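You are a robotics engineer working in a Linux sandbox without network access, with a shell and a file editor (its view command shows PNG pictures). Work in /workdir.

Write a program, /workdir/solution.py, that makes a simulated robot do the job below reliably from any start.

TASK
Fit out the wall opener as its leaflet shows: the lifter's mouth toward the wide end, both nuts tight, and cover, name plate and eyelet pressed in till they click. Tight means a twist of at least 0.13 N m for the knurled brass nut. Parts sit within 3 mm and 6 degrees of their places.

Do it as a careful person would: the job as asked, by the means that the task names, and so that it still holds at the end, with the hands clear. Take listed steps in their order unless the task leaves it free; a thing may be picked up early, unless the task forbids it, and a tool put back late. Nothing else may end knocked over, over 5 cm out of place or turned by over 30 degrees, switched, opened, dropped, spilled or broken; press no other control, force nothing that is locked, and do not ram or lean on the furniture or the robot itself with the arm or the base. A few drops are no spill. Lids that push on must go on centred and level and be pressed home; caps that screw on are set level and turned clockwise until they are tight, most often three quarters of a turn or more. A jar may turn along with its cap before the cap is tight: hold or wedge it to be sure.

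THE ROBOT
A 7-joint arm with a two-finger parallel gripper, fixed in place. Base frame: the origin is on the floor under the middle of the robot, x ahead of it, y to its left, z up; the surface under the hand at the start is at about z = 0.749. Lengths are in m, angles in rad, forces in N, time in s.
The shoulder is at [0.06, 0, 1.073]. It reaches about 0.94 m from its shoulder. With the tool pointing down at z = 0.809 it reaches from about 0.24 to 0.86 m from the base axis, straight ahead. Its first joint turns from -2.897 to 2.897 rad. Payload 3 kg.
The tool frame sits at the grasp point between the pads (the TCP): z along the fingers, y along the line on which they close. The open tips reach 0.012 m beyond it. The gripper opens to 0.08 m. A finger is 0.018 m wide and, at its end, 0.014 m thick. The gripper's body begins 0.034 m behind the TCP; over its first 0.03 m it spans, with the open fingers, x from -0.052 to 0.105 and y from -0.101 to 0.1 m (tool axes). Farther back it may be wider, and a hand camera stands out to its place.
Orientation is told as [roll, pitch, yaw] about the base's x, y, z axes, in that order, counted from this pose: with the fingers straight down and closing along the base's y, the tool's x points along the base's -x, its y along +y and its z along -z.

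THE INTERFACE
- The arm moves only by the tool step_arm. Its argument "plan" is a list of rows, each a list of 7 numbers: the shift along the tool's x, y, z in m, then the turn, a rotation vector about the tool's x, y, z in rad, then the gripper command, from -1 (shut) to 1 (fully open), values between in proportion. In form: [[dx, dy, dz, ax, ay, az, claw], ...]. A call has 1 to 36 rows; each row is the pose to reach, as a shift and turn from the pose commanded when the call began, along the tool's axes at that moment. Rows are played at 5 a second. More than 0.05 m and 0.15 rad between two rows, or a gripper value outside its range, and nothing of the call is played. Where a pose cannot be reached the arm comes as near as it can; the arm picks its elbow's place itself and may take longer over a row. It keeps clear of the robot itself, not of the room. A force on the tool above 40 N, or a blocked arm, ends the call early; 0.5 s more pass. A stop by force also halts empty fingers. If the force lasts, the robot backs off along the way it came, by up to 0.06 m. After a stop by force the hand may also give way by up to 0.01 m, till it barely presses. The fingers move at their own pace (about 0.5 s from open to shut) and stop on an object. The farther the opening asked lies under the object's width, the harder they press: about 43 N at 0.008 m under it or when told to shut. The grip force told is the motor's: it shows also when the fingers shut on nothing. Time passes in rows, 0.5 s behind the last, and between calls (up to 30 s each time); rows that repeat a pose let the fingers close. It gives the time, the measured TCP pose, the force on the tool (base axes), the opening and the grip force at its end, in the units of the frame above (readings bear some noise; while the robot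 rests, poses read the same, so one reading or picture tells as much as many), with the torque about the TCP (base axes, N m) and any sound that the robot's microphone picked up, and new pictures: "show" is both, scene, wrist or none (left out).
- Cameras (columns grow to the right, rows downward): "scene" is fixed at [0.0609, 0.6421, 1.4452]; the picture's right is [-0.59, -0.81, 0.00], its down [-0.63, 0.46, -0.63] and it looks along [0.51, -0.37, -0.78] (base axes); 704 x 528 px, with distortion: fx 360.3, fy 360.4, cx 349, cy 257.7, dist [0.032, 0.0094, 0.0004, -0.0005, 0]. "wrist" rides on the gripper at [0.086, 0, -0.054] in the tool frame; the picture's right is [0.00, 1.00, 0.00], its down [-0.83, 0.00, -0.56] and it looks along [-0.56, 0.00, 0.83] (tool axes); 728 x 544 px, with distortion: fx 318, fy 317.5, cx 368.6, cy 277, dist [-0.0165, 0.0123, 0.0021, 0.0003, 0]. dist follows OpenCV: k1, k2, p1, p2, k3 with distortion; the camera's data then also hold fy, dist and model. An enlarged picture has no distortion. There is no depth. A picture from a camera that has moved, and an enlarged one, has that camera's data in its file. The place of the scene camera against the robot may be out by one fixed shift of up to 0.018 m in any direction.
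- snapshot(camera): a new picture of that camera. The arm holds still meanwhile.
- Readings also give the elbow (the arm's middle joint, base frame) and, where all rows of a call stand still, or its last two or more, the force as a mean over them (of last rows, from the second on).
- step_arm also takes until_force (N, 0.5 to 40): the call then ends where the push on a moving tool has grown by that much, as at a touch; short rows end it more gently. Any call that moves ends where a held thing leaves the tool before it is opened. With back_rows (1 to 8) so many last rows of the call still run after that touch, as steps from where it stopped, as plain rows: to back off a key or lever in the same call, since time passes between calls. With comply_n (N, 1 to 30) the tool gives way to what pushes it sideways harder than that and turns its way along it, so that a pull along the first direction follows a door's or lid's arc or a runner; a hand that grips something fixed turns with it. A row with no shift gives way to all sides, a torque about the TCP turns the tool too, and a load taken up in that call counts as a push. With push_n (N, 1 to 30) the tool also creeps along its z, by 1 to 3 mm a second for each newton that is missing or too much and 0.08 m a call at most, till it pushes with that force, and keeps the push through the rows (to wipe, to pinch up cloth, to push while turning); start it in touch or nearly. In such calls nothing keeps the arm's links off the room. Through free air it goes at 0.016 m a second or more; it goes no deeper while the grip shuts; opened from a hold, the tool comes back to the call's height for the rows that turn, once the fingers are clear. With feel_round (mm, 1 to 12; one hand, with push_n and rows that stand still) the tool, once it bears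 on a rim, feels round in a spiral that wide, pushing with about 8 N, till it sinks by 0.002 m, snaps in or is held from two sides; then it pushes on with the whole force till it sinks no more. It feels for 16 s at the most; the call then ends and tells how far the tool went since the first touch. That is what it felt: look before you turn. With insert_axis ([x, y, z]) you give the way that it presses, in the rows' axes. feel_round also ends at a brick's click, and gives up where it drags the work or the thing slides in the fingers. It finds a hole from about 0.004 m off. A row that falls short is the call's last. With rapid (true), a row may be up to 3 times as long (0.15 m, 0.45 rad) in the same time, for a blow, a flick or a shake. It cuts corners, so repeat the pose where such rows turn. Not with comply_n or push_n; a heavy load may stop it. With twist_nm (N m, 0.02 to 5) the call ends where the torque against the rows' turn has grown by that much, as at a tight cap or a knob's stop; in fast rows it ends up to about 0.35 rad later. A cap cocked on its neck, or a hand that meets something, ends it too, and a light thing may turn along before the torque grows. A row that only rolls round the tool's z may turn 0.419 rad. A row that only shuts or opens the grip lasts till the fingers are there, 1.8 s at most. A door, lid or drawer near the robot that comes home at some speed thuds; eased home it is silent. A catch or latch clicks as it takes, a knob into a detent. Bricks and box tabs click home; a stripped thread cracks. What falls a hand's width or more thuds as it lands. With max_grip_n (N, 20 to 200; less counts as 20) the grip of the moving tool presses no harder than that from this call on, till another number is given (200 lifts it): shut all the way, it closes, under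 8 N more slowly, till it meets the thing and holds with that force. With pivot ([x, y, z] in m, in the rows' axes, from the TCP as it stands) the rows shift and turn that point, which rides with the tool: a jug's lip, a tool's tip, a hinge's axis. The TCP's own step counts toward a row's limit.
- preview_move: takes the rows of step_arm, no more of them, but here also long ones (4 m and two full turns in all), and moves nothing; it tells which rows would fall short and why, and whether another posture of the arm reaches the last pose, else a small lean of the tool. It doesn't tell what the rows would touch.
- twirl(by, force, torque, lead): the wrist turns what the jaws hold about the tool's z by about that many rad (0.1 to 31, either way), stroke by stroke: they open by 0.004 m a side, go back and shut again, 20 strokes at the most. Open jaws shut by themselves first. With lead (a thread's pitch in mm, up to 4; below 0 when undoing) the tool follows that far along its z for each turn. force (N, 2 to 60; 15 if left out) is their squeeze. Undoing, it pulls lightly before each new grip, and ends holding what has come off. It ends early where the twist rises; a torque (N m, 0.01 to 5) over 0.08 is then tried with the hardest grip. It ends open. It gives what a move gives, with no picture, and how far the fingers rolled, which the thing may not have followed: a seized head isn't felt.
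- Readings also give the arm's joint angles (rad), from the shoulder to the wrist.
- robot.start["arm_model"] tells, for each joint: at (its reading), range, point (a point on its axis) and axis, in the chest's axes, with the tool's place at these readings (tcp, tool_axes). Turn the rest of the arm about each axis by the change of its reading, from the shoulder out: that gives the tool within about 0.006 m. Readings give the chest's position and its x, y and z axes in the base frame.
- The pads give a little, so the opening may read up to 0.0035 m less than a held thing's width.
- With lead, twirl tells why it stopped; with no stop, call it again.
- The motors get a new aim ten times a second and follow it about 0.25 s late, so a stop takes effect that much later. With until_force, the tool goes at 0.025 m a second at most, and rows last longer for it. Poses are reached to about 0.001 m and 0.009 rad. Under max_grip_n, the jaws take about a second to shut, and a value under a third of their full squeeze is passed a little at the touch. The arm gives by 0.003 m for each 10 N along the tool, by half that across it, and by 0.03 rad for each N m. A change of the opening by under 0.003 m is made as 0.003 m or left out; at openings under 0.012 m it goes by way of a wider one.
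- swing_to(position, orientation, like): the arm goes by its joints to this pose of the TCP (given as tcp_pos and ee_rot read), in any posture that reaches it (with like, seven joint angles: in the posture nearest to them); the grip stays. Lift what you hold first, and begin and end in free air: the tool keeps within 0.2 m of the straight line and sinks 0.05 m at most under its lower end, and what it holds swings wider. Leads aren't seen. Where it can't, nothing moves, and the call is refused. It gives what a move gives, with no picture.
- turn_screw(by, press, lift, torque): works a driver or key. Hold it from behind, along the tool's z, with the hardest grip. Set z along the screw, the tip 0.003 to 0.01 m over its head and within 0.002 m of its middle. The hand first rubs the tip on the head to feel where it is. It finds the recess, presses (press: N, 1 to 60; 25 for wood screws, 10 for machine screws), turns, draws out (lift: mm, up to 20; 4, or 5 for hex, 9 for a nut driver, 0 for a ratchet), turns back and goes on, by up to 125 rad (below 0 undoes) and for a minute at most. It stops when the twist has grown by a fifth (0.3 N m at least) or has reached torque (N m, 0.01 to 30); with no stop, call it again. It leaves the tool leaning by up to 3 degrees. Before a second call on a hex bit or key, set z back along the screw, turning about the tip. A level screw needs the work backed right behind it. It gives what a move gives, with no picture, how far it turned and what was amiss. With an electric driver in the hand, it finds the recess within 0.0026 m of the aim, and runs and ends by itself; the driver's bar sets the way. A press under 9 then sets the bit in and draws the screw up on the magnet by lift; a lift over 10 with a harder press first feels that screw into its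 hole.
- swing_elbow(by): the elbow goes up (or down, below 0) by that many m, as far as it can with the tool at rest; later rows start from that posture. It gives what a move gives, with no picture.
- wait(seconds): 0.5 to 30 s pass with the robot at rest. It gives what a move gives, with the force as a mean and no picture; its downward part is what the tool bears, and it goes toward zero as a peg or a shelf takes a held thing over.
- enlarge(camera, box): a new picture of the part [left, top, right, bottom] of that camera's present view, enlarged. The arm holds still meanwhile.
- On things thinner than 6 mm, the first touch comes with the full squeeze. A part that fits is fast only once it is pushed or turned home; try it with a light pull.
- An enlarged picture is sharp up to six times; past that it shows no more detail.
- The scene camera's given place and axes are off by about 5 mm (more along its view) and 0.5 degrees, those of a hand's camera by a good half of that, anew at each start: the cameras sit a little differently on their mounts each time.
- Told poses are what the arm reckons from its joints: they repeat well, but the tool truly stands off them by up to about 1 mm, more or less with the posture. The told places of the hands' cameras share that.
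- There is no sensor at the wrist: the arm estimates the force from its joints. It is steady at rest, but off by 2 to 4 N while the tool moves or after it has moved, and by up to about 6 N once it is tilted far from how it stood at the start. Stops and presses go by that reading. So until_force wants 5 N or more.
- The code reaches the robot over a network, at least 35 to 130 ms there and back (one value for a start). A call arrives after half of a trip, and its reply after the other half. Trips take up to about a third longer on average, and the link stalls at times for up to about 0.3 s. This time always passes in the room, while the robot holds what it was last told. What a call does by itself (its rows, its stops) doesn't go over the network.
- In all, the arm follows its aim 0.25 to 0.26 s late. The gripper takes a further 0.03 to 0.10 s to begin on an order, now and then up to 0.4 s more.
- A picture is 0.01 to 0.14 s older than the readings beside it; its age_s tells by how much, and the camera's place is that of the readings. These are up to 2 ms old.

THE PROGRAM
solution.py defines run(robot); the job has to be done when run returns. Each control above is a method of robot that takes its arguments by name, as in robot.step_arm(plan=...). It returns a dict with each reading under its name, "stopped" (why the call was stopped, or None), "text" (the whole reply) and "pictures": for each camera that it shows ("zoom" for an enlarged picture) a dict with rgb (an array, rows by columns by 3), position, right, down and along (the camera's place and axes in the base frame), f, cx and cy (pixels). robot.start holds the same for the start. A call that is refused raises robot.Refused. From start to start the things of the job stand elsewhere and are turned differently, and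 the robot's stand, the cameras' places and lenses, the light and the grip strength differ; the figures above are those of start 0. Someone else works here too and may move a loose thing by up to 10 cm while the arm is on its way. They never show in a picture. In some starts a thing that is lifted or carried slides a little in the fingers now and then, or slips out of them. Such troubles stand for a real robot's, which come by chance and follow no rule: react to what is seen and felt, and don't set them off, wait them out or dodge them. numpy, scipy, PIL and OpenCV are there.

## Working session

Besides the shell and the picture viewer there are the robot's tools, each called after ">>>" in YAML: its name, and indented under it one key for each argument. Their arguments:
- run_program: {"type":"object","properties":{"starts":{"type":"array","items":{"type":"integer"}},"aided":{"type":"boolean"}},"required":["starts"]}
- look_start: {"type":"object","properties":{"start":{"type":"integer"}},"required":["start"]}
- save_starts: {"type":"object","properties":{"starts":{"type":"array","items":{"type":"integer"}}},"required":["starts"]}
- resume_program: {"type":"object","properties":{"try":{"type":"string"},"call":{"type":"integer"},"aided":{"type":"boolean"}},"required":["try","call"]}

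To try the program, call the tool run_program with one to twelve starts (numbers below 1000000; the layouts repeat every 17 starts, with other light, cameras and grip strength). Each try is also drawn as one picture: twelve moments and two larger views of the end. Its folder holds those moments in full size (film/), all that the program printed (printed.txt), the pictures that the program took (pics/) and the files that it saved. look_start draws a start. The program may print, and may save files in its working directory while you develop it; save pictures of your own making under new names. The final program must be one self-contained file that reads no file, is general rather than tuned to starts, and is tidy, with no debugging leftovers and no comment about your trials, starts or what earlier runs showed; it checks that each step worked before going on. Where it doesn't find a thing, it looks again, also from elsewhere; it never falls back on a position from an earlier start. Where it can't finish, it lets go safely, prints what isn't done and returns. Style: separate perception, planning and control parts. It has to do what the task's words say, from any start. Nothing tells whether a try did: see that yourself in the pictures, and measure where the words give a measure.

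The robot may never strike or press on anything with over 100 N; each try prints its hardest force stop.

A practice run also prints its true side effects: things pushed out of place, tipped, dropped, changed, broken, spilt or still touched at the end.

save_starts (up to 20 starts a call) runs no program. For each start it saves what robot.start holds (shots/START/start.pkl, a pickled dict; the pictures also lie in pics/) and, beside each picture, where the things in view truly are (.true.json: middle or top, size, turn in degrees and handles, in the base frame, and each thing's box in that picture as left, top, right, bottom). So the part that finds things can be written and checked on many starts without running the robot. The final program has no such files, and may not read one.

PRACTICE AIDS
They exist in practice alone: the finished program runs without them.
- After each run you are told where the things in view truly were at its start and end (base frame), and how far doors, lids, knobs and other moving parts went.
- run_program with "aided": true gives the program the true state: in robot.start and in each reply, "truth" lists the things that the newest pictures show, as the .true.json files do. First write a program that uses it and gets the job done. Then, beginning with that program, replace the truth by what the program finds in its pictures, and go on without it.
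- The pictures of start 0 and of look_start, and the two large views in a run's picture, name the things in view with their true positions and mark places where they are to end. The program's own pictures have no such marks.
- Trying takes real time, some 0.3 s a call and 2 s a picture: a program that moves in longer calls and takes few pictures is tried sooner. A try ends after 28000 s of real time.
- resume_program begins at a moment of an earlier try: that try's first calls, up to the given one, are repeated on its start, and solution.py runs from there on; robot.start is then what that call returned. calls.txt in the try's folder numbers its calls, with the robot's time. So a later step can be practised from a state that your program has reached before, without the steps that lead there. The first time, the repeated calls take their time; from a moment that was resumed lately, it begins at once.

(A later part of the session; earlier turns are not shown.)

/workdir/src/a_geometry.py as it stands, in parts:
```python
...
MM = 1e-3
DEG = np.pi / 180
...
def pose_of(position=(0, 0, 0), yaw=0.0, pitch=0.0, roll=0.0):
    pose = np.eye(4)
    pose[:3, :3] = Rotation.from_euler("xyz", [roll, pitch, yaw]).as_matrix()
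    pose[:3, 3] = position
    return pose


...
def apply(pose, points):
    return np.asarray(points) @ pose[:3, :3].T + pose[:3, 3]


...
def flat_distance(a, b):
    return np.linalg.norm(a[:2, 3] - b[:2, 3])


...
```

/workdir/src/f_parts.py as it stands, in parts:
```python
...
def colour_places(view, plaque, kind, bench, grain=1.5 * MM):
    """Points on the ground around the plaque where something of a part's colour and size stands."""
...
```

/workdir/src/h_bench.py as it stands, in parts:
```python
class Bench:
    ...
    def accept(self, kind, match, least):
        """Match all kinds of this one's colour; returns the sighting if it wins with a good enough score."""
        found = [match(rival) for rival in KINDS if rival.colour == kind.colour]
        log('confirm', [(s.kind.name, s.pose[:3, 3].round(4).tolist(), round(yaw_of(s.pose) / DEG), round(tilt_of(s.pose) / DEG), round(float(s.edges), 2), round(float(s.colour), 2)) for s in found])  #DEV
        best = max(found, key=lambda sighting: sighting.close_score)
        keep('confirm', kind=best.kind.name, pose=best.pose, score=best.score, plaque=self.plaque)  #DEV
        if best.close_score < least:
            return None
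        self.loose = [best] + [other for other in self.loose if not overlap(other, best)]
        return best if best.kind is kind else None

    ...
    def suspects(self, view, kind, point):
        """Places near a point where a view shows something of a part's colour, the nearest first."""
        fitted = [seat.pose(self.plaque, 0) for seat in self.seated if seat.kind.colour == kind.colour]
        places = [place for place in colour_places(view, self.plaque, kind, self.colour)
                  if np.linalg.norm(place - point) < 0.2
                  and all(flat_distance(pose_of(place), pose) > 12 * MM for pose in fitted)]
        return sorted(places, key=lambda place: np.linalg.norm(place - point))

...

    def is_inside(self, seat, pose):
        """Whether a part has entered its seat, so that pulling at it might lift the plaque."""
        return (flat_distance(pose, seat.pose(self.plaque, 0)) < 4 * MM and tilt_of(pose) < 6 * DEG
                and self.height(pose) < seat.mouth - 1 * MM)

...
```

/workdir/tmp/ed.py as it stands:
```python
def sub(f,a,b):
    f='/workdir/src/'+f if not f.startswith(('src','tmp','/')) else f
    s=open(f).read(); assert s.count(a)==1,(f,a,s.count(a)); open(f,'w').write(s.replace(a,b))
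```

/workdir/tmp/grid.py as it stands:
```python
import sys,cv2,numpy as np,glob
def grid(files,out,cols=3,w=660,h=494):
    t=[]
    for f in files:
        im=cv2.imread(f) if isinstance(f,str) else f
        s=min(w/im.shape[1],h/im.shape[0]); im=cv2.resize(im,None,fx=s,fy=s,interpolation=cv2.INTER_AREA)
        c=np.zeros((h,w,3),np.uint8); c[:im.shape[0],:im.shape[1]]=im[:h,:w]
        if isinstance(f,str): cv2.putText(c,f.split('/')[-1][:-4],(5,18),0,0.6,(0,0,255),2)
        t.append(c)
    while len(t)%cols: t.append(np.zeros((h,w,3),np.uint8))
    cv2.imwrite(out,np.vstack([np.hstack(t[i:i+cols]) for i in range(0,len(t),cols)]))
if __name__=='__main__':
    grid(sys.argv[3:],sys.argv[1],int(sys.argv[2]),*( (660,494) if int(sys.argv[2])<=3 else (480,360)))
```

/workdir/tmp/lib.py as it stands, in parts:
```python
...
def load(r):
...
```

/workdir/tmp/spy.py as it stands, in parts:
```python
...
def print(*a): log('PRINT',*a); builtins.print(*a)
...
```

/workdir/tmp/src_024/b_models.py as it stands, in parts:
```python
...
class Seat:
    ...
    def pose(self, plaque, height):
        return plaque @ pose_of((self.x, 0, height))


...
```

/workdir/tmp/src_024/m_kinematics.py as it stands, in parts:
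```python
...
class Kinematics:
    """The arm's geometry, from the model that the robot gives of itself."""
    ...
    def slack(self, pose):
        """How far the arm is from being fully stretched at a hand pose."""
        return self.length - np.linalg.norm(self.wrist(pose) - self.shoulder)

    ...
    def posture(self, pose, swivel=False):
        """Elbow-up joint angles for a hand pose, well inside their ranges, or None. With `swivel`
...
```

```bash
cd /workdir && cat > tmp/e1.py <<'EOF'
exec(open('tmp/ed.py').read())
sub('h_bench.py','''        if best.close_score < least:
            return None
''','''        if best.close_score < least or self.is_fitted(kind, apply(best.pose, best.kind.middle)):
            return None
''')
sub('h_bench.py','''        fitted = [seat.pose(self.plaque, 0) for seat in self.seated if seat.kind.colour == kind.colour]
        places = [place for place in colour_places(view, self.plaque, kind, self.colour)
                  if np.linalg.norm(place - point) < 0.2
                  and all(flat_distance(pose_of(place), pose) > 12 * MM for pose in fitted)]
''','''        places = [place for place in colour_places(view, self.plaque, kind, self.colour)
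                  if np.linalg.norm(place - point) < 0.2 and not self.is_fitted(kind, place)]
''')
sub('h_bench.py','''    def is_inside(self, seat, pose):''','''    def is_fitted(self, kind, point):
        """Whether something of a kind's colour at this point is a part that is already on the plaque."""
        return any(flat_distance(pose_of(point), seat.pose(self.plaque, 0)) < 17 * MM
                   for seat in self.seated if seat.kind.colour == kind.colour)

    def is_inside(self, seat, pose):''')
EOF
python tmp/e1.py; for r in 026_start51 026_start64; do grep -n -B4 -A3 -m1 "passed its limit" runs/$r/log.txt | cut -c1-230; echo; done; grep -n -B12 -A3 "did not close" runs/026_start57/log.txt | cut -c1-230
```

```text
47-   #34 step_ 2  64.0 [0.5301, 0.4091, 0.7983] [ 0.1  0.3 96.1] F [ 0.  -1.  -0.1] Tz 0.12 0.0213 40.2   
48-   #35 step_ 11 {'until_force': 7} 66.8 [0.5301, 0.4088, 0.7811] [ 0.   0.3 96.1] F [ 0.8 -0.3  1.3] Tz 0.06 0.0213 40.7 [ 0.8  0.7 -0.1  1.9  0.1  0.6 -1. ]  
49-depth -5.6 0
50-felt False -5.6 0
51:   #36 step_ 2 {'max_grip_n': 200} 67.8 [0.53, 0.4085, 0.7811] [ 0.   0.2 96.1] F [ 0.2 -1.3  5.1] Tz -0.11 0.0343 0.0  stopped in row 1: the force on the tool passed its limit at 40 N (the readings are from af {'stops so far':
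52-   #37 step_ 4  69.3 [0.5302, 0.4088, 0.8208] [ 0.   0.3 96.1] F [-0.7  0.7 -0.4] Tz -0.17 0.0343 0.2   {'stops so far': '1, the hardest at 40 N'}
53-   #38 enlarge wrist [190, 157, 543, 420] pic 15
54-follow [-0.06 -0.07  0.01  0.    0.    1.19] 0.82

151-   #101 step_ 13 {'until_force': 7} 177.1 [0.5783, 0.6273, 0.7867] [   0.2   15.2 -132.2] F [-0.1 -0.4  1. ] Tz -0.03 0.0215 28.5 [ 0.6  1.2  0.4  1.1 -0.5  0.7 -2.9] stopped in row 13: the force on the tool changed by as much
152-depth -6.6 0
153-   #102 step_ 13 {'until_force': 18} 179.4 [0.579, 0.6282, 0.7856] [ 1.000e-01  1.580e+01 -1.323e+02] F [ 0.5 -0.9  1.8] Tz 0.01 0.0215 28.0 [ 0.6  1.2  0.4  1.1 -0.5  0.7 -2.9] stopped in row 9: the force on the tool changed 
154-pressed 18 785.6 0
155:   #103 step_ 24 {'until_force': 32} 183.5 [0.5795, 0.6283, 0.7834] [   0.    15.5 -132.3] F [-1.4 -3.4  2.9] Tz 0.0 0.0216 28.1 [ 0.6  1.2  0.4  1.1 -0.5  0.7 -2.9] stopped in row 18: the force on the tool passed its limit at
156-pressed 32 783.4 1
157-   #104 step_ 2 {'max_grip_n': 200} 185.0 [0.5795, 0.6283, 0.7834] [ 1.000e-01  1.560e+01 -1.323e+02] F [ 0.8 -0.4  1. ] Tz -0.04 0.0346 0.0   {'stops so far': '1, the hardest at 40 N'}
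158-   #105 step_ 4  186.4 [0.5791, 0.6287, 0.8225] [ 1.000e-01  1.560e+01 -1.323e+02] F [ 0.2 -1.2  0.2] Tz -0.04 0.0346 0.0   {'stops so far': '1, the hardest at 40 N'}

31-   #24 enlarge wrist [308, 231, 429, 322] pic 12
32-confirm [('magnet', [0.4977, 0.2659, 0.7405], 0, 0, 0.84, 1.0)]
33-PLAN magnet True Grip(width=0.025, tips=0.0058, yaw=0.0, x=0.0, y=0.0, cost=0.0, play=0.011, leans=(-0.17453292519943295, 0.17453292519943295)) 3.2 lean -8
34-   #25 swing 0  52.6 [0.4976, 0.2662, 0.9404] [  0.1  -8.1 -90.3] F [-1.5  1.   0.9] Tz 0.1 0.08 0.0 [ 1.7  0.3 -1.2  2.3  0.2  0.8  2. ]  
35-   #26 step_ 5  54.2 [0.4972, 0.2655, 0.7992] [  0.1  -8.2 -90.2] F [1.2 1.9 0. ] Tz -0.02 0.08 0.1   
36-   #27 step_ 2 {'max_grip_n': 200} 55.4 [0.4976, 0.2651, 0.7991] [ -0.2  -7.9 -89.7] F [0.6 1.6 0.2] Tz 0.09 0.0358 0.1   
37-   #28 enlarge wrist [266, 215, 468, 366] pic 13
38-confirm [('magnet', [0.4975, 0.2657, 0.7405], 0, 0, 0.85, 0.86)]
39-   #29 step_ 4  57.0 [0.4972, 0.2658, 0.7727] [ -0.1  -7.9 -89.7] F [0.6 0.  1.9] Tz 0.03 0.0358 0.0   
40-   #30 step_ 8 {'until_force': 9} 59.1 [0.4973, 0.2657, 0.7604] [ -0.2  -7.9 -89.7] F [0.7 0.2 0.8] Tz 0.0 0.0358 0.1 [ 1.3  0.7 -0.7  2.2  0.7  0.5  1.7]  
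41-   #31 step_ 2 {'max_grip_n': 200} 60.3 [0.4974, 0.2663, 0.7626] [ -0.1  -7.8 -90.2] F [-0.4 -0.2  5.7] Tz 0.04 0.0 18.7   
42-   #32 step_ 2 {'max_grip_n': 200} 61.9 [0.4973, 0.2662, 0.7626] [ -0.2  -7.9 -90.2] F [ 0.2 -1.  -0.1] Tz 0.12 0.036 0.1   
43:PRINT Setback: the fingers did not close on the magnet.
44-   #33 step_ 2  62.9 [0.4973, 0.2662, 0.7627] [ -0.2  -7.9 -90.2] F [ 0.2 -1.  -0.2] Tz 0.11 0.036 0.0   
45-   #34 step_ 2 {'max_grip_n': 200} 63.8 [0.4973, 0.2662, 0.7626] [ -0.2  -7.9 -90.2] F [ 0.2 -1.  -0.3] Tz 0.11 0.036 0.0   
46-   #35 step_ 4  65.2 [0.4971, 0.2656, 0.8026] [ -0.2  -7.9 -90.2] F [ 1.  -1.6  0.9] Tz 0.08 0.036 0.1   
```

```bash
cd /workdir && cat src/o_planner.py src/m_kinematics.py
```

```text
@dataclass(frozen=True)
class Grip:
    """How the fingers take a part: the width between them and the height of their tips over its
    underside; the hand's yaw and the TCP's place on the part; how unwelcome this grip is; how much
    wider the fingers open; and the range of leans in which it is fit to seat the part."""
    width: float
    tips: float
    yaw: float = 0.0
    x: float = 0.0
    y: float = 0.0
    cost: float = 0.0
    play: float = 11 * MM
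    leans: tuple = (-16 * DEG, 45 * DEG)

    def hand(self, lean):
        """The hand's pose in the part's frame, leaning about the line on which the fingers close."""
        height = self.tips + TIP_LENGTH * np.cos(lean) + TIP_HALF_WIDTH * abs(np.sin(lean))
        return pose_of((self.x, self.y, height), self.yaw, lean)

    @property
    def opening(self):
        return self.width + self.play


def with_narrow(*grips):
    """The grips, and each again with the fingers barely open, for cramped places."""
    return [*grips, *(replace(grip, play=5 * MM, cost=grip.cost + 1.5) for grip in grips)]


NO_SEATING = (np.inf, -np.inf)
GRIPS = {
    MAGNET: with_narrow(Grip(25 * MM, 5.8 * MM, leans=(-10 * DEG, 10 * DEG)),
                        Grip(25 * MM, 2.5 * MM, cost=-0.1, leans=NO_SEATING)),
    COVER: with_narrow(Grip(39.8 * MM, 7.5 * MM)),
    PLATE: with_narrow(*[Grip(26 * MM, 7.5 * MM, yaw, y=y * MM, cost=(y / 9) ** 2)
                         for yaw in (-np.pi / 2, np.pi / 2) for y in (0, -9, 9, -16, 16)],
                       *[Grip(60 * MM, 7.5 * MM, yaw, x=x * MM, cost=0.8 + abs(x - 3) / 4)
                         for yaw in (0, np.pi) for x in (3, -2, 9)]),
    EYELET: with_narrow(Grip(24 * MM, 9.5 * MM)),
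    LIFTER: with_narrow(*[Grip(40 * MM, 7.5 * MM, yaw, x=x * MM, cost=abs(x - 2) / 4)
                          for yaw in (0, np.pi) for x in (2, -5, 9)],
                        *[Grip(30 * MM, 6.3 * MM, yaw, 1.7 * MM, y * MM, 3 + abs(y) / 9, leans=NO_SEATING)
                          for yaw in (-np.pi / 2, np.pi / 2) for y in (0, -8, 8)]),
    NUT: with_narrow(Grip(20.6 * MM, 7.5 * MM)),
}
LEANS = np.array([0, 8, -8, 15, -15, 22, -22, 29, -29, 36, 43]) * DEG
RIGHTING_LEANS = np.r_[LEANS, np.array([-33, 50]) * DEG]
STROKE_OPENING = 27 * MM


@dataclass
class Transfer:
    """Hand poses that take a part and that hold it at its goal."""
    grip: Grip
    pick: np.ndarray
    place: np.ndarray
    cost: float


@dataclass
class Stroke:
    """A clockwise turn of the hand about a nut, from the hand pose `start`."""
    start: np.ndarray
    angle: float
    cost: float


class Planner:
    """Chooses grips and routes that the arm can reach and that keep the hand off everything."""

    LEAST_SLACK, EASY_SLACK = 5 * MM, 35 * MM
    REGRIP_COST = 2.5
    HEADROOM = 12 * MM
    WRIST = 0.07 * unit(box_points((-1, 1), (-1, 1), (-1, 1), 0.4))

    def __init__(self, kinematics, terrain):
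        self.kinematics, self.terrain = kinematics, terrain

    def spare(self, pose, opening, room=0.0):
        hand = apply(pose, hand_points(round(opening, 3), room))
        return self.terrain.spare(np.vstack([hand, self.kinematics.wrist(pose) + self.WRIST]))

    def cost(self, pose, opening):
        """How unwelcome a hand pose is; infinite if it is out of reach or meets something."""
        slack = self.kinematics.slack(pose)
        if slack < self.LEAST_SLACK:
            return np.inf
        strain = max(0.0, self.EASY_SLACK - slack) / 0.01
        for room, cramp in ((0.0, np.inf), (1.2 * MM, 4.0), (3 * MM, 1.0)):
            if self.spare(pose, opening, room) < 0:
                return strain + cramp
        return strain

    def holds(self, kind, pose, grip, lean):
        """The (cost, hand pose) pairs that can hold a part at a pose."""
        yaws = np.arange(0, 360, 6) * DEG if kind.is_round else [0.0]
        hands = [pose @ pose_of(yaw=yaw) @ grip.hand(lean) for yaw in yaws]
        costs = [self.cost(hand, grip.opening) for hand in hands]
        return [(cost, hand) for cost, hand in zip(costs, hands) if np.isfinite(cost)]

    def holder(self, kind, pose):
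        """A function of grip and lean that lists the holds of a part at a pose."""
        return functools.cache(functools.partial(self.holds, kind, pose))

    def seater(self, seat, plaque):
        """A function of grip and lean that lists the holds from which a part can be seated."""
        goal = seat.pose(plaque, seat.mouth if seat.kind is MAGNET else seat.home)
        strokes = functools.cache(functools.partial(self.strokes, goal))

        @functools.cache
        def places(grip, lean):
            if not grip.leans[0] <= lean <= grip.leans[1]:
                return []
            if seat.kind is NUT:
                return [(stroke.cost, stroke.start) for stroke in strokes(lean)]
            return self.holds(seat.kind, goal, grip, lean)

        return places

    def transfer(self, kind, picks, places):
        """The best grip and lean with a hold among the picks and one among the places."""
        winding, posture = self.kinematics.winding, self.kinematics.posture
        ways = [(grip.cost + abs(lean) / (12 * DEG), grip, lean) for grip in GRIPS[kind] for lean in LEANS]
        best = Transfer(None, None, None, np.inf)
        for awkward, grip, lean in sorted(ways, key=lambda way: way[0]):
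            if awkward >= best.cost or not picks(grip, lean):
                continue
            options = [(cost + self.strain(pick), pick) for cost, pick in
                       sorted(picks(grip, lean), key=lambda hold: hold[0] + 0.1 * abs(winding(hold[1]) - 1))[:12]]
            cost1, pick = min(options, key=lambda option: option[0])
            ranked = sorted(((awkward + cost1 + cost2 + 0.2 * abs(winding(pick) - winding(place)), place)
                             for cost2, place in places(grip, lean)), key=lambda option: option[0])
            for cost, place in ranked:
                if cost < best.cost and posture(place) is not None:
                    best = Transfer(grip, pick, place, cost)
        return best

    def strain(self, pose):
        """What it costs the arm to take up a hand pose: more with the elbow aside."""
        if self.kinematics.posture(pose) is not None:
            return 0.0
        return np.inf if self.kinematics.posture(pose, swivel=True) is None else 1.5

    def free_spots(self, kind, plaque, near, count):
        """Poses on the bench in front of the jig where a part fits, at the nearest few places."""
        ground = box_points((-1, 1), (-1, 1), (0, 0), 0.1)
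        ground = ground[np.linalg.norm(ground, axis=1) <= 1] * (np.abs(kind.corners).max(0) + 14 * MM)
        places = [plaque @ pose_of((x, y, -PLAQUE_HEIGHT)) for x in np.arange(-0.12, 0.11, 0.03)
                  for y in (-0.135, -0.17, -0.205)]
        yaws = [0.0] if kind.is_round else np.arange(0, 360, 45) * DEG
        free = [[place @ pose_of(yaw=yaw) for yaw in yaws
                 if self.terrain.spare(apply(place @ pose_of(yaw=yaw), ground)) > -MM]
                for place in sorted(places, key=lambda place: flat_distance(place, near))]
        return sum([poses for poses in free if poses][:count], [])

    def next_transfer(self, seat, plaque, source):
        """How to take a part to its seat or, where that is far harder, to a spot for a new grip.
        Tells whether the transfer ends at the seat; it has no grip if there is no way at all."""
        kind = seat.kind
        picks, seatings = self.holder(kind, source), self.seater(seat, plaque)
        best = direct = self.transfer(kind, picks, seatings)
        least = direct.cost - self.REGRIP_COST
        for spot in self.free_spots(kind, plaque, source, 4) if least > 0 else []:
            there = self.holder(kind, spot)
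            onward = self.transfer(kind, there, seatings).cost
            if onward < least:
                first = self.transfer(kind, picks, there)
                if first.cost + onward < least:
                    best, least = first, first.cost + onward - 0.3
        return best, best is direct

    def strokes(self, nut, lean, step=2 * DEG):
        """The strokes by which the open hand can turn about a nut at this pose."""
        hand = GRIPS[NUT][0].hand(lean)
        low, high = self.kinematics.limits[6]
        yaws = self.kinematics.azimuth(nut) - np.arange(low + 0.2, high - 0.2, step)
        poses = [pose_of(nut[:3, 3], yaw) @ hand for yaw in yaws]
        slacks = [self.kinematics.slack(pose) for pose in poses]
        free = [slack > 2 * self.LEAST_SLACK and self.spare(pose, STROKE_OPENING) >= 0
                for pose, slack in zip(poses, slacks)]

        def cramped(k):
            posture = self.kinematics.posture(poses[k])
            return posture is None or abs(posture[6] + self.kinematics.winding(poses[k])) > np.pi / 2

        strokes = []
        for run in [list(run) for is_free, run in itertools.groupby(range(len(poses)), free.__getitem__) if is_free]:
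            for _ in range(2):
                run = list(itertools.dropwhile(cramped, run))[::-1]
            run = run[:round(70 * DEG / step) + 1]
            if len(run) * step > 16 * DEG:
                angle = (len(run) - 1) * step
                strain = max(0.0, self.EASY_SLACK - min(slacks[k] for k in run)) / 0.02
                strokes.append(Stroke(poses[run[0]], angle, max(0.0, 180 * DEG / angle - 3) + strain))
        return strokes

    def free_turn(self, hand, nut):
        """How far the hand can turn clockwise about a nut and then open."""
        poses = {angle: turned_about(nut, -angle, hand) for angle in np.arange(0, 72, 4) * DEG}
        return max([0.0] + [angle for angle, pose in poses.items() if self.allows(pose, STROKE_OPENING)])

    def allows(self, hand, opening):
        return np.isfinite(self.cost(hand, opening)) and self.kinematics.posture(hand) is not None

    def easiest(self, hands, opening):
        """Of (cost, hand pose) pairs, the pose that is the easiest to take up, or None."""
        ranked = sorted(((cost + self.cost(hand, opening) + 0.1 * abs(self.kinematics.winding(hand) - 1), hand)
                         for cost, hand in hands), key=lambda option: option[0])
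        return next((hand for _, hand in ranked if self.allows(hand, opening)), None)

    def fingertips_on(self, seat, plaque):
        """The hand pose with the shut fingers' tips on top of a seated part, or None."""
        top = seat.pose(plaque, max(seat.home + seat.kind.height, 2 * MM))
        top = top @ pose_of((5 * MM if seat.kind is LIFTER else 0, 0, 0))
        return self.easiest([(abs(lean) / (12 * DEG), top @ pose_of(yaw=yaw, pitch=lean)
                              @ pose_of((-np.sign(lean) * TIP_HALF_WIDTH, 0, TIP_LENGTH)))
                             for yaw in np.arange(0, 360, 15) * DEG for lean in LEANS], 0.0)

    def parking(self, kind, plaque, hand, held, opening):
        """A hand pose near `hand` that stands the held part on the bench, as upright as can be, or None."""
        yaws = np.arange(0, 360, 20) * DEG if kind.is_round else [0.0]
        spots = [spot @ pose_of(yaw=yaw) for spot in self.free_spots(kind, plaque, hand, 4) for yaw in yaws]
        winding = self.kinematics.winding
        ways = itertools.product(RIGHTING_LEANS, np.array([0, 2.5, 5]) * MM)
        for lean, fall in sorted(ways, key=lambda way: max(tilt_of(pose_of(pitch=way[0]) @ held) - 20 * DEG, 0)
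                                 + 0.1 * tilt_of(pose_of(pitch=way[0]) @ held) + way[1] * DEG / MM):
            part = pose_of(pitch=lean) @ held
            lowest = apply(part, kind.corners)[:, 2].min() - fall
            foot = pose_of((*apply(part, kind.middle)[:2], lowest), yaw_of(part))
            hands = [spot @ inverse(foot) @ pose_of(pitch=lean) for spot in spots]
            place = self.easiest([(abs(winding(other) - winding(hand)), other) for other in hands], opening)
            if place is not None:
                return place
        return None

    def righting(self, kind, plaque, pose):
        """How to take a tumbled part and stand it on the bench as upright as can be."""
        ways = []
        for grip, yaw in itertools.product(GRIPS[kind], np.arange(0, 360, 8) * DEG if kind.is_round else [0.0]):
            waist = pose @ pose_of((grip.x, grip.y, kind.waist), grip.yaw + yaw)
            roll = np.arcsin(waist[2, 1])
            for lean in RIGHTING_LEANS if abs(roll) < 22 * DEG else []:
                hand = pose_of(waist[:3, 3], yaw_of(waist), roll=roll) @ pose_of(pitch=lean)
                after = min((pose_of(pitch=other) @ inverse(hand) @ pose for other in RIGHTING_LEANS), key=tilt_of)
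                awkward = (grip.cost + np.ptp(apply(after, kind.corners)[:, 2]) / (15 * MM)
                           + (4 * max(tilt_of(after), 18 * DEG) + abs(roll) + 0.2 * abs(lean)) / (6 * DEG))
                for (depth, shallow), aside in itertools.product(((7, 0.0), (4, 0.5), (2, 2.0)), (0, -6, 6)):
                    ways.append((awkward + shallow + abs(aside) / 6, grip,
                                 hand @ pose_of((aside * MM, 0, TIP_LENGTH - depth * MM))))
        best = Transfer(None, None, None, np.inf)
        for awkward, grip, pick in sorted(ways, key=lambda way: way[0]):
            if awkward >= best.cost:
                break
            cost = awkward + self.cost(raised(pick, -0.5 * MM), grip.opening)
            if cost < best.cost and self.kinematics.posture(pick) is not None:
                best = Transfer(grip, pick, None, cost)
        if best.grip is not None:
            best.place = self.parking(kind, plaque, best.pick, inverse(best.pick) @ pose, best.grip.opening)
        return best

    def best_stroke(self, nut):
        options = [(stroke.cost + abs(lean) / (12 * DEG), stroke)
                   for lean in LEANS for stroke in self.strokes(nut, lean)]
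        return min(options, key=lambda option: option[0])[1] if options else None

    def route(self, start, goal, turn, opening, load):
        """Poses from above the start to above the goal, as low as is clear for the hand and for
        `load`, points in the hand's frame."""
        level = max(start[2, 3], goal[2, 3])
        start, goal = raised(start, level - start[2, 3]), raised(goal, level - goal[2, 3])
        ways = [[(start, goal, turn)]]
        for share in (0.0, 0.3, 0.7, 1.0):
            place = start[:3, 3] + share * (goal[:3, 3] - start[:3, 3])
            before, after = (shifted(pose, place - pose[:3, 3]) for pose in (start, goal))
            ways.append([(start, before, 0.0), (before, after, turn), (after, goal, 0.0)])
        options = []
        for legs in ways:
            poses = [start] + [pose for leg in legs for pose in path(*leg, 8 * MM, 0.06)]
            spare = min(min(self.spare(pose, opening, 1.2 * MM), self.terrain.spare(apply(pose, load)))
                        for pose in poses)
            lift = max(0.0, self.HEADROOM - spare)
            short = max(0.0, 3 * MM - min(self.kinematics.slack(raised(pose, lift)) for pose in poses))
            rows = [start] + [pose for leg in legs for pose in [*path(*leg, 0.025), leg[1]]]
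            options.append((lift + 20 * short + 0.1 * MM * len(poses), [raised(pose, lift) for pose in rows]))
        return min(options, key=lambda option: option[0])[1]

# ======================================================================================
# Planning
# ======================================================================================

# Hand poses have their origin at the TCP, z up along the fingers and the camera on the -x side.
TOOL_IN_HAND = np.diag([-1.0, 1.0, -1.0, 1.0])


class Kinematics:
    """The arm's geometry, from the model that the robot gives of itself."""

    JOINT_MARGIN = 0.1

    def __init__(self, start):
        model = start["arm_model"]
        chest = np.eye(4)
        chest[:3, :3], chest[:3, 3] = np.transpose(start["chest axes"]), start["chest position"]
        self.angles = np.array(model["at"])
        self.limits = np.array(model["range"])
        self.points = apply(chest, model["point"])
        self.axes = unit(np.array(model["axis"]) @ chest[:3, :3].T)
        tool = np.eye(4)
        tool[:3, :3] = Rotation.from_matrix(np.transpose(model["tool_axes"])).as_matrix()
        tool[:3, 3] = model["tcp"]
        self.hand = chest @ tool @ TOOL_IN_HAND
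        self.shoulder, elbow, wrist = self.points[[1, 3, 5]]
        self.length = np.linalg.norm(elbow - self.shoulder) + np.linalg.norm(wrist - elbow)
        x, y, self.wrist_height = apply(inverse(self.hand), wrist)
        self.wrist_offset = np.hypot(x, y)

    def azimuth(self, pose):
        return np.arctan2(*(pose[:3, 3] - self.shoulder)[1::-1])

    def winding(self, pose):
        """The hand's yaw against the arm's direction, within the last joint's one turn."""
        middle = -self.limits[6].mean()
        return middle + wrap(yaw_of(pose) - self.azimuth(pose) - middle)

    def wrist(self, pose):
        """The place of the wrist joint, which stands off the hand's axis toward the shoulder."""
        on_axis = apply(pose, (0, 0, self.wrist_height))
        back = self.shoulder - on_axis
        return on_axis + self.wrist_offset * unit(back - (back @ pose[:3, 2]) * pose[:3, 2])

    def slack(self, pose):
        """How far the arm is from being fully stretched at a hand pose."""
        return self.length - np.linalg.norm(self.wrist(pose) - self.shoulder)

    def forward(self, angles):
        """The hand's pose and the Jacobian at these joint angles."""
        motion, points, axes = np.eye(4), [], []
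        for point, axis, turn in zip(self.points, self.axes, angles - self.angles):
            points.append(apply(motion, point))
            axes.append(motion[:3, :3] @ axis)
            joint = np.eye(4)
            joint[:3, :3] = cv2.Rodrigues(axis * turn)[0]
            joint[:3, 3] = point - joint[:3, :3] @ point
            motion = motion @ joint
        pose = motion @ self.hand
        return pose, np.c_[np.cross(axes, pose[:3, 3] - np.array(points)), axes].T

    def solve(self, pose, angles, fixed):
        """Joint angles for a hand pose, from a guess in which one joint stays as it is, or None."""
        angles, moving = np.array(angles, float), np.arange(7) != fixed
        for _ in range(30):
            reached, jacobian = self.forward(angles)
            error = np.r_[pose[:3, 3] - reached[:3, 3],
                          cv2.Rodrigues(pose[:3, :3] @ reached[:3, :3].T)[0].ravel()]
            if np.abs(error).max() < 1e-3:
                return angles
            slopes = jacobian[:, moving]
            step = np.linalg.solve(slopes.T @ slopes + 1e-4 * np.eye(6), slopes.T @ error)
            angles[moving] += step / max(1, np.abs(step).max() / 0.5)
        return None

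    def posture(self, pose, swivel=False):
        """Elbow-up joint angles for a hand pose, well inside their ranges, or None. With `swivel`
        the elbow may lean aside where the last joint alone cannot turn the hand far enough."""
        low, high = (self.limits + [self.JOINT_MARGIN, -self.JOINT_MARGIN]).T
        angles = self.solve(pose, [self.azimuth(pose), 0.5, 0, 1.7, 0, 0.9, -self.winding(pose)], 2)
        if angles is not None:
            angles[6] = (low[6] + high[6]) / 2 + wrap(angles[6] - (low[6] + high[6]) / 2)
            if swivel and not low[6] < angles[6] < high[6]:
                angles[6] = np.clip(angles[6], low[6], high[6])
                angles = self.solve(pose, angles, 6)
        return angles if angles is not None and (low <= angles).all() and (angles <= high).all() else None

    def turn(self, start, last_joint, goal):
        """The change of yaw from start to goal, the way round that the last joint allows."""
        turn = wrap(yaw_of(goal) - yaw_of(start))
        if abs(turn) < 0.3:
            return turn
        posture = self.posture(goal, swivel=True)
        wound = last_joint - (-self.winding(goal) if posture is None else posture[6])
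        return turn + 2 * np.pi * round((wound + self.azimuth(goal) - self.azimuth(start) - turn) / (2 * np.pi))


def path(start, goal, turn, step, turn_step=0.13):
    """Poses on the straight way to the goal, with the yaw changing by `turn` on the way."""
    yaw = yaw_of(start)
    lean = pose_of(yaw=-yaw)[:3, :3] @ start[:3, :3]
    change = Rotation.from_matrix(lean.T @ pose_of(yaw=-yaw - turn)[:3, :3] @ goal[:3, :3]).as_rotvec()
    shift = goal[:3, 3] - start[:3, 3]
    count = int(np.ceil(max(1, np.linalg.norm(shift) / step, (abs(turn) + np.linalg.norm(change)) / turn_step)))
    poses = []
    for share in np.arange(1, count + 1) / count:
        pose = pose_of(start[:3, 3] + share * shift, yaw + share * turn)
        pose[:3, :3] = pose[:3, :3] @ lean @ Rotation.from_rotvec(share * change).as_matrix()
        poses.append(pose)
    return poses
```

```bash
cd /workdir && cat tmp/t56.py; python tmp/t56.py '02[2-6]_*' '01[6-9]_*' '02[01]_*' 2>&1 | tail -n 60 | cut -c1-200; cat src/n_terrain.py
```

```text
import glob,re,sys
for f in sorted(sum([glob.glob('/workdir/runs/'+p+'/log.txt') for p in sys.argv[1:]],[])):
    L=open(f).read().split('\n'); cur=''; out=[]
    for i,l in enumerate(L):
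        if l.startswith('PLAN'): m=re.match(r'PLAN (?:right )?(.*?) (True|False|Grip)',l); cur=m.group(1)+' tips'+re.search(r'tips=([0-9.]{1,6})',l).group(1)+' lean'+l.split('lean ')[-1]
        if 'held thing left' in l or ('slipped' in l and 'held thing left' not in L[i-1]):
            k=i if 'left' in l else i-1
            g=re.search(r'#(\d+) step_ (\d+).*?\[([^\]]*)\] \[',L[k]); 
            p=re.search(r'\] F .*Tz \S+ (\S+) (\S+)',L[k-1])
            out.append('OUT %s call %s rows %s %s at [%s] prev gap/force %s'%(cur,g.group(1),g.group(2),(re.search(r'row \d+',l) or [''])[0],g.group(3),p and p.groups()))
        if l.startswith('held slid'):
            a=L[i-1].split(); b=l.split()
            if float(b[-1])>float(a[-1])+0.08: out.append('slid %s %s firm %s'%(cur,' '.join(b[2:]),a[-1]))
    if out: print(f.split('/')[-2]); print('   '+'\n   '.join(out))
025_start43
   slid magnet tips0.0058 lean0 [ 0.6 -0. -1. -0. -7.1 0. ] 0.98 firm 0.76
   slid lifter tips0.0075 lean0 [-0.1 -0. -6.7 0. 23.7 4.2] 0.91 firm 0.44
   OUT second nut tips0.0075 lean0 call 285 rows 18 row 12 at [0.4642, 0.4739, 0.8211] prev gap/force ('0.0195', '27.4')
025_start44
   slid lifter tips0.0075 lean-8 [ -1.2 -0.1 0.6 -0. -14.2 1.5] 0.87 firm 0.78
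   slid first nut tips0.0075 lean-15 [-1.7 -0.2 1.1 0. 20.2 -0. ] 0.91 firm 0.63
025_start48
   slid name plate tips0.0075 lean0 [ 0.2 -0. 0.4 -0. -5.4 2.4] 0.59 firm 0.47
   slid lifter tips0.0075 lean0 [ 0.1 -0.1 -3.1 -0. -6. 1.5] 0.8 firm 0.32
   slid first nut tips0.0075 lean0 [-0.8 -0.1 0.5 -0. 12.4 0. ] 0.95 firm 0.84
025_start52
   OUT magnet tips0.0058 lean-8 call 32 rows 19 row 19 at [0.5295, 0.358, 0.7998] prev gap/force ('0.0216', '32.0')
   slid lifter tips0.0075 lean15 [ 0.1 -0.1 0.1 -0. -9.4 0. ] 0.86 firm 0.75
025_start55
   slid name plate tips0.0075 lean8 [ -0.6 -0.1 -4.9 0. -27.7 -1.8] 0.58 firm 0.37
025_start58
   OUT magnet tips0.0058 lean-8 call 32 rows 20 row 3 at [0.3694, 0.7287, 0.7873] prev gap/force ('0.0214', '31.9')
025_start59
   slid name plate tips0.0075 lean36 [ -1.1 -0.2 1.2 -0. -22. -2.7] 0.74 firm 0.54
   OUT lifter tips0.0075 lean-15 call 118 rows 15 row 11 at [0.5847, 0.5793, 0.8157] prev gap/force ('0.0398', '30.1')
   slid first nut tips0.0075 lean-15 [-2. -0.2 1. -0. 3. 0. ] 0.89 firm 0.5
025_start62
   slid lifter tips0.0075 lean0 [ 0.9 0. -0.9 -0. -16.7 -0.7] 0.91 firm 0.71
   slid first nut tips0.0075 lean0 [-0.9 0.1 0.8 0. 21.2 0. ] 0.92 firm 0.76
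025_start66
   OUT magnet tips0.0058 lean-8 call 32 rows 18 row 6 at [0.21, 0.675, 0.815] prev gap/force ('0.0216', '42.8')
   slid lifter tips0.0075 lean0 [ -0. -0.1 -4.1 0. -55.4 -1.1] 0.96 firm 0.4
   OUT second nut tips0.0075 lean0 call 342 rows 18 row 11 at [0.3722, 0.6021, 0.8159] prev gap/force ('0.0197', '43.0')
   OUT second nut tips0.0075 lean0 call 395 rows 19 row 5 at [0.3902, 0.5063, 0.816] prev gap/force ('0.0197', '42.4')
   slid second nut tips0.0075 lean0 [-0.8 -0.1 0.9 -0. 3.3 0. ] 0.94 firm 0.74
025_start67
   OUT magnet tips0.0058 lean0 call 36 rows 15 row 4 at [0.4525, 0.5857, 0.7991] prev gap/force ('0.022', '29.2')
026_start51
   slid eyelet tips0.0095 lean0 [ 0.8 0. -2.6 -0. 8. 0. ] 1.0 firm 0.58
   slid lifter tips0.0075 lean0 [ -0.8 -0. -0.5 0. -16.7 1.6] 0.82 firm 0.61
   slid first nut tips0.0075 lean0 [-1. 0. 1. 0. 12. 0.] 0.91 firm 0.69
026_start53
   slid magnet tips0.0058 lean0 [-0.1 -0.1 -0.9 -0. -2.1 0. ] 0.92 firm 0.82
   slid cover tips0.0075 lean0 [ 0.7 -0. -0.5 -0. 10.6 -0. ] 0.91 firm 0.68
   OUT name plate tips0.0075 lean0 call 73 rows 23 row 9 at [0.3618, 0.4138, 0.7998] prev gap/force ('0.059', '41.1')
   slid first nut tips0.0075 lean0 [-0.3 -0.1 0.9 0. 18.9 0. ] 0.8 firm 0.59
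026_start54
   slid lifter tips0.0075 lean-8 [-0.5 -0.1 0.6 0. -4.5 -1.5] 0.86 firm 0.75
   slid first nut tips0.0075 lean0 [-1. -0.1 0.8 0. -2.5 -0. ] 0.85 firm 0.76
   OUT second nut tips0.0075 lean0 call 280 rows 17 row 9 at [0.4948, 0.559, 0.8138] prev gap/force ('0.0196', '28.5')
026_start55
   slid lifter tips0.0075 lean0 [ -0.3 -0.1 -0.8 -0. -12.3 4.2] 0.91 firm 0.77
   OUT first nut tips0.0075 lean0 call 135 rows 26 row 5 at [0.4595, 0.4839, 0.8156] prev gap/force ('0.0196', '28.2')
   slid second nut tips0.0075 lean0 [ 1.3 -0.2 -1. 0. 44.7 -0. ] 0.8 firm 0.7
026_start57
   OUT magnet tips0.0058 lean-8 call 64 rows 15 row 5 at [0.5021, 0.2675, 0.8005] prev gap/force ('0.0219', '23.8')
   OUT magnet tips0.0058 lean-22 call 115 rows 15 row 10 at [0.4592, 0.3705, 0.7832] prev gap/force ('0.0219', '23.8')
   slid name plate tips0.0075 lean0 [ 1.4 0.4 -2.4 -0.2 61. 3.8] 0.83 firm 0.61
   slid lifter tips0.0075 lean0 [ -0. -0. -0.3 0. -18.2 -1.2] 0.82 firm 0.71
026_start58
   slid lifter tips0.0075 lean-8 [-0.5 0. -2.2 0. 14.2 -2.2] 0.83 firm 0.3
026_start64
   slid lifter tips0.0075 lean0 [ 0.1 -0.1 -0.3 -0. -10.1 1.6] 0.85 firm 0.76
   slid first nut tips0.0075 lean0 [ 0. -0.1 0.6 -0. 21.7 -0. ] 0.95 firm 0.8


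def box_points(xs, ys, zs, spacing):
    """Points all over the faces of a box, in mm."""
    steps = [np.linspace(low, high, int(np.ceil(abs(high - low) / spacing)) + 1) for low, high in (xs, ys, zs)]
    points = np.array(list(itertools.product(*steps)))
    return points[np.isin(points[:, 0], xs) | np.isin(points[:, 1], ys) | np.isin(points[:, 2], zs)]


TIP_LENGTH, TIP_HALF_WIDTH = 12.2 * MM, 9 * MM
HAND_BOXES = [((-21, 21), (-103, 103), (35, 60)), ((-26, 26), (-104, 104), (60, 85)),
              ((-32, 32), (-107, 107), (85, 130)), ((29, 53), (-17, 17), (47, 85)),
              ((-102, -74), (-14, 14), (52, 87)), ((-111, -30), (-14, 14), (61, 104)),
              ((-46, 46), (-46, 46), (115, 240)), ((-37, 37), (-95, -46), (115, 152))]


@functools.cache
def hand_points(opening, room):
    """Points on the hand at an opening, with some room around the fingers and more around the rest."""
    inner, extra = opening / MM / 2, room / MM
    boxes = [((-wide - extra, wide + extra), (side * inner, side * (inner + thick + extra)), heights, spacing)
             for side in (-1, 1) for wide, thick, heights, spacing in (
                 (9, 14, (-12.2, 6), 2), (10, 21, (6, 15), 5), (11, 28, (15, 35), 5))]
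    grown = (2 + 4 * extra) * np.array([-1, 1])
    boxes += [(*(np.array(box) + grown), 9) for box in HAND_BOXES]
    points = np.vstack([box_points(*box) for box in boxes])
    return points[(points[:, 2] > -12) | (np.abs(points[:, 0]) <= 9)] * MM


class Terrain:
    """A map of how high things stand around the plaque, each grown by its uncertainty."""

    GRAIN, SPAN = 0.5 * MM, 0.6

    def __init__(self, plaque, standing, things):
        """`standing` are points on unknown things; `things` are (shape, pose, margin)."""
        self.origin = plaque[:2, 3] - self.SPAN
        self.table = plaque[2, 3] - PLAQUE_HEIGHT
        self.heights = np.full([round(2 * self.SPAN / self.GRAIN)] * 2, self.table, np.float32)
        for outline, height in ((JIG_OUTLINE, JIG_HEIGHT), (PLAQUE_OUTLINE, PLAQUE_HEIGHT)):
            cells = self.cells(apply(plaque, at_height(outline, 0) * MM))
            cv2.fillPoly(self.heights, [cells], self.table + height)
            cv2.polylines(self.heights, [cells], True, self.table + height, round(2 * MM / self.GRAIN))
        for point in standing[standing[:, 2].argsort()]:
            cv2.circle(self.heights, self.cells(point).tolist(), round(3 * MM / self.GRAIN), point[2] + 3 * MM, -1)
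        for shape, pose, margin in [(PLAQUE, plaque, 1.5 * MM), *things]:
            for solid in shape.solids:
                self.add(solid, pose, margin)

    def cells(self, points):
        return np.clip(np.round((points[..., :2] - self.origin) / self.GRAIN), 0,
                       len(self.heights) - 1).astype(np.int32)

    def add(self, solid, pose, margin):
        corners = apply(pose, solid.corners)
        (x0, y0), (x1, y1) = self.cells(np.array([corners.min(0) - margin, corners.max(0) + margin]))
        places = self.origin + self.GRAIN * np.dstack(np.meshgrid(np.arange(x0, x1 + 1), np.arange(y0, y1 + 1)))
        planes = solid.planes @ inverse(pose)
        rise = np.where(np.abs(planes[:, 2]) < 1e-6, 1e-6, planes[:, 2])
        levels = -(places @ planes[:, :2].T + planes[:, 3]) / rise
        top, bottom = levels[..., rise > 0].min(2), levels[..., rise < 0].max(2)
        disc = cv2.getStructuringElement(cv2.MORPH_ELLIPSE, [2 * round(margin / self.GRAIN) + 1] * 2)
        patch = self.heights[y0:y1 + 1, x0:x1 + 1]
        np.maximum(patch, cv2.dilate(np.float32(np.where(top > bottom, top, 0)), disc), out=patch)

    def spare(self, points):
        """How far these points could all sink before one meets something; below 0 if one does."""
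        cells = self.cells(points)
        return (points[:, 2] - self.heights[cells[:, 1], cells[:, 0]]).min()
```

```bash
cd /workdir && grep -n -B8 -A14 "stopped while it carried" runs/026_start64/log.txt | cut -c1-330
```

```text
172-   #114 step_ 2 {'max_grip_n': 200} 204.9 [0.5144, 0.7115, 0.802] [ -0.2  36.1 -92.3] F [-0.  -2.1 -1.7] Tz 0.01 0.0406 0.2   {'stops so far': '1, the hardest at 40 N'}
173-   #115 enlarge wrist [163, 220, 572, 525] pic 37
174-confirm [('lifter', [0.5114, 0.713, 0.7404], -2, 0, 0.68, 1.0)]
175-   #116 step_ 3  206.6 [0.5132, 0.7133, 0.7889] [ -0.2  36.1 -92.3] F [-0.8 -3.  -1.4] Tz -0.12 0.0406 0.0   {'stops so far': '1, the hardest at 40 N'}
176-   #117 step_ 15 {'until_force': 9} 210.2 [0.5131, 0.7132, 0.7619] [ -0.2  36.1 -92.3] F [ 0.4 -1.4 -0.6] Tz -0.02 0.0406 0.1 [ 1.2  1.3 -0.3  1.   1.2  0.6  1.9]  {'stops so far': '1, the hardest at 40 N'}
177-   #118 step_ 2 {'max_grip_n': 200} 211.3 [0.5132, 0.7132, 0.762] [  0.3  35.8 -92.1] F [ 0.7 -1.4 -0.3] Tz -0.03 0.0294 28.1   {'stops so far': '1, the hardest at 40 N'}
178-   #119 step_ 36  217.4 [0.4436, 0.628, 0.792] [-0.1 35.9 -5.7] F [ 0.5  0.1 -3.1] Tz 0.01 0.0294 28.6 [ 0.9  1.4 -0.2  0.4  0.7  1.7  0.9]  {'out of reach, approached as far as the arm can': 'row 23 (row 23: the arm is stretched; short by 0.001 m and 0', 'stops so far': '1, the hardest at 40 N'}
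179-   #120 step_ 17  218.2 [0.4439, 0.6272, 0.7912] [ 0.  35.9 -5.2] F [-0.4  0.4 -2.5] Tz 0.08 0.0294 27.7 [ 0.9  1.4 -0.2  0.4  0.7  1.7  0.9]  {'out of reach, approached as far as the arm can': 'row 1 (row 1: the arm is stretched; short by 0.001 m and 0.1', 'stops so far': '1, the hardest at 40 N'}
180:PRINT Setback: the arm was stopped while it carried the lifter.
181-   #121 step_ 9  222.2 [0.4449, 0.573, 0.7748] [ 0.  35.7  0.2] F [ 0.  -0.2 -2.7] Tz 0.09 0.0294 27.9 [ 1.   1.2 -0.2  1.   0.6  1.5  0.6]  {'stops so far': '1, the hardest at 40 N'}
182-   #122 step_ 9 {'until_force': 6} 224.5 [0.4446, 0.5736, 0.7625] [ 0.2 35.7  0.3] F [ 0.4 -0.8  2.1] Tz 0.12 0.0294 28.4 [ 1.   1.2 -0.2  1.   0.6  1.5  0.6]  {'stops so far': '1, the hardest at 40 N'}
183-   #123 step_ 2  225.5 [0.4442, 0.5728, 0.763] [ 0.  35.7  0.2] F [ 0.4 -0.6 -1.5] Tz -0.06 0.0294 28.1   {'stops so far': '1, the hardest at 40 N'}
184-   #124 step_ 2 {'max_grip_n': 200} 226.4 [0.4442, 0.5728, 0.7631] [ 0.  35.7  0.2] F [ 0.5 -0.6 -0.5] Tz -0.06 0.0413 0.0   {'stops so far': '1, the hardest at 40 N'}
185-   #125 step_ 4  227.8 [0.4443, 0.5728, 0.8032] [ 0.  35.7  0.2] F [ 0.6 -0.7 -0.7] Tz -0.03 0.0413 0.1   {'stops so far': '1, the hardest at 40 N'}
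186-   #126 step_ 2 {'max_grip_n': 200} 228.7 [0.4443, 0.5727, 0.803] [ 0.  35.7  0.1] F [ 0.5 -0.8 -0.7] Tz -0.02 0.0413 0.1   {'stops so far': '1, the hardest at 40 N'}
187-   #127 step_ 4  230.0 [0.4443, 0.5727, 0.8437] [ 0.  35.7  0.2] F [-0.2 -0.1 -2.3] Tz -0.23 0.0413 0.0   {'stops so far': '1, the hardest at 40 N'}
188-   #128 step_ 4  232.3 [0.4445, 0.5729, 0.941] [-0.1 35.6  0.1] F [ 1.2 -0.2 -0.3] Tz -0.01 0.0413 0.0   {'stops so far': '1, the hardest at 40 N'}
189-   #129 swing 0  235.4 [0.5799, 0.5423, 0.9406] [  0.   0. 105.] F [-0.1 -0.8 -1.2] Tz 0.09 0.0413 0.0 [ 0.8  0.8 -0.   1.2  0.   1.1 -1. ]  {'stops so far': '1, the hardest at 40 N'}
190-   #130 step_ 4  236.7 [0.5791, 0.5417, 0.8455] [1.000e-01 0.000e+00 1.049e+02] F [-1.2 -0.2 -0.4] Tz 0.0 0.0413 0.1   {'stops so far': '1, the hardest at 40 N'}
191-   #131 step_ 2 {'max_grip_n': 200} 237.9 [0.5791, 0.5417, 0.8455] [1.000e-01 0.000e+00 1.049e+02] F [-1.1 -0.2 -0.3] Tz -0.01 0.08 0.1   {'stops so far': '1, the hardest at 40 N'}
192-   #132 enlarge wrist [158, 141, 577, 454] pic 38
193-follow [-0.07 -0.6  -0.04  0.    0.   -3.69] 0.5
194-seated [  0.   -0.1   5.6   9.1 -12.3  -1.5] 0.06 0.09 0.22
```

```bash
cd /workdir && cat > tmp/t58.py <<'EOF'
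exec(open('/workdir/tmp/lib.py').read())
D,s=load('026_start64'); k=Kinematics(s)
for p,y in (((0.5132,0.7132,0.762),-92),((0.5132,0.7132,0.792),-92),((0.4436,0.628,0.792),-5.7),((0.4449,0.573,0.7748),0.2),((0.4449,0.573,0.792),0.2)):
    P=pose_of(p,y*DEG,36*DEG); print(p,y,round(k.slack(P)*1e3,1),k.posture(P),k.posture(P,True))
print(k.limits, k.length)
EOF
python tmp/t58.py; sed -n 165,172p runs/026_start64/log.txt | cut -c1-250; grep -n "^119\|^120" -A1 runs/026_start64/calls.txt | cut -c1-400
```

```text
(0.5132, 0.7132, 0.762) -92 29.5 [0.99667846 1.2635892  0.         0.99566193 0.77979693 0.44231344 1.96184048] [0.99667846 1.2635892  0.         0.99566193 0.77979693 0.44231344 1.96184048]
(0.5132, 0.7132, 0.792) -92 36.7 [0.99524023 1.18529592 0.         1.06296197 0.76554135 0.45130599 1.97671367] [0.99524023 1.18529592 0.         1.06296197 0.76554135 0.45130599 1.97671367]
(0.4436, 0.628, 0.792) -5.7 1.0 [0.88318606 1.3770736  0.         0.56090266 0.51109173 1.58452709 0.88952358] [0.88318606 1.3770736  0.         0.56090266 0.51109173 1.58452709 0.88952358]
(0.4449, 0.573, 0.7748) 0.2 28.1 [0.85365072 1.14165729 0.         1.02410111 0.46162054 1.4381993  0.67864131] [0.85365072 1.14165729 0.         1.02410111 0.46162054 1.4381993  0.67864131]
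(0.4449, 0.573, 0.792) 0.2 30.3 [0.85291163 1.10645011 0.         1.04381196 0.46048914 1.45234053 0.68504018] [0.85291163 1.10645011 0.         1.04381196 0.46048914 1.45234053 0.68504018]
[[-2.86234  2.86234]
 [-1.72788  1.72788]
 [-2.86234  2.86234]
 [ 0.10472  3.03687]
 [-2.86234  2.86234]
 [-0.57596  3.12414]
 [-3.64774  2.07694]] 0.7193503334001004
   #110 snapshot wrist  pic 35
seen [('nut', [0.327, 0.518, 0.74], 0.81), ('lifter', [0.512, 0.712, 0.74], 0.77), ('nut', [0.373, 0.581, 0.74], 0.62)]
   #111 enlarge wrist [298, 224, 440, 330] pic 36
confirm [('lifter', [0.5123, 0.7119, 0.7404], -2, 0, 0.72, 1.0)]
PLAN lifter False Grip(width=0.03, tips=0.0063, yaw=-1.5707963267948966, x=0.0017, y=0.0, cost=3.0, play=0.011, leans=(inf, -inf)) 7.8 lean 36
   #112 swing 0  201.9 [0.5139, 0.7118, 0.9402] [ -0.2  36.  -92.4] F [ 0.7 -1.  -0.2] Tz -0.01 0.0796 0.1 [ 1.3  0.9 -0.4  1.2  1.1  0.7  2. ]  {'stops so far': '1, the hardest at 40 N'}
   #113 step_ 5  203.4 [0.5144, 0.7114, 0.8019] [ -0.2  36.1 -92.3] F [-0.1 -2.2 -1.8] Tz 0.0 0.0796 0.0   {'stops so far': '1, the hardest at 40 N'}
   #114 step_ 2 {'max_grip_n': 200} 204.9 [0.5144, 0.7115, 0.802] [ -0.2  36.1 -92.3] F [-0.  -2.1 -1.7] Tz 0.01 0.0406 0.2   {'stops so far': '1, the hardest at 40 N'}
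119:119 217.4 s step_arm
120:120 218.2 s step_arm
121-121 222.2 s step_arm
```

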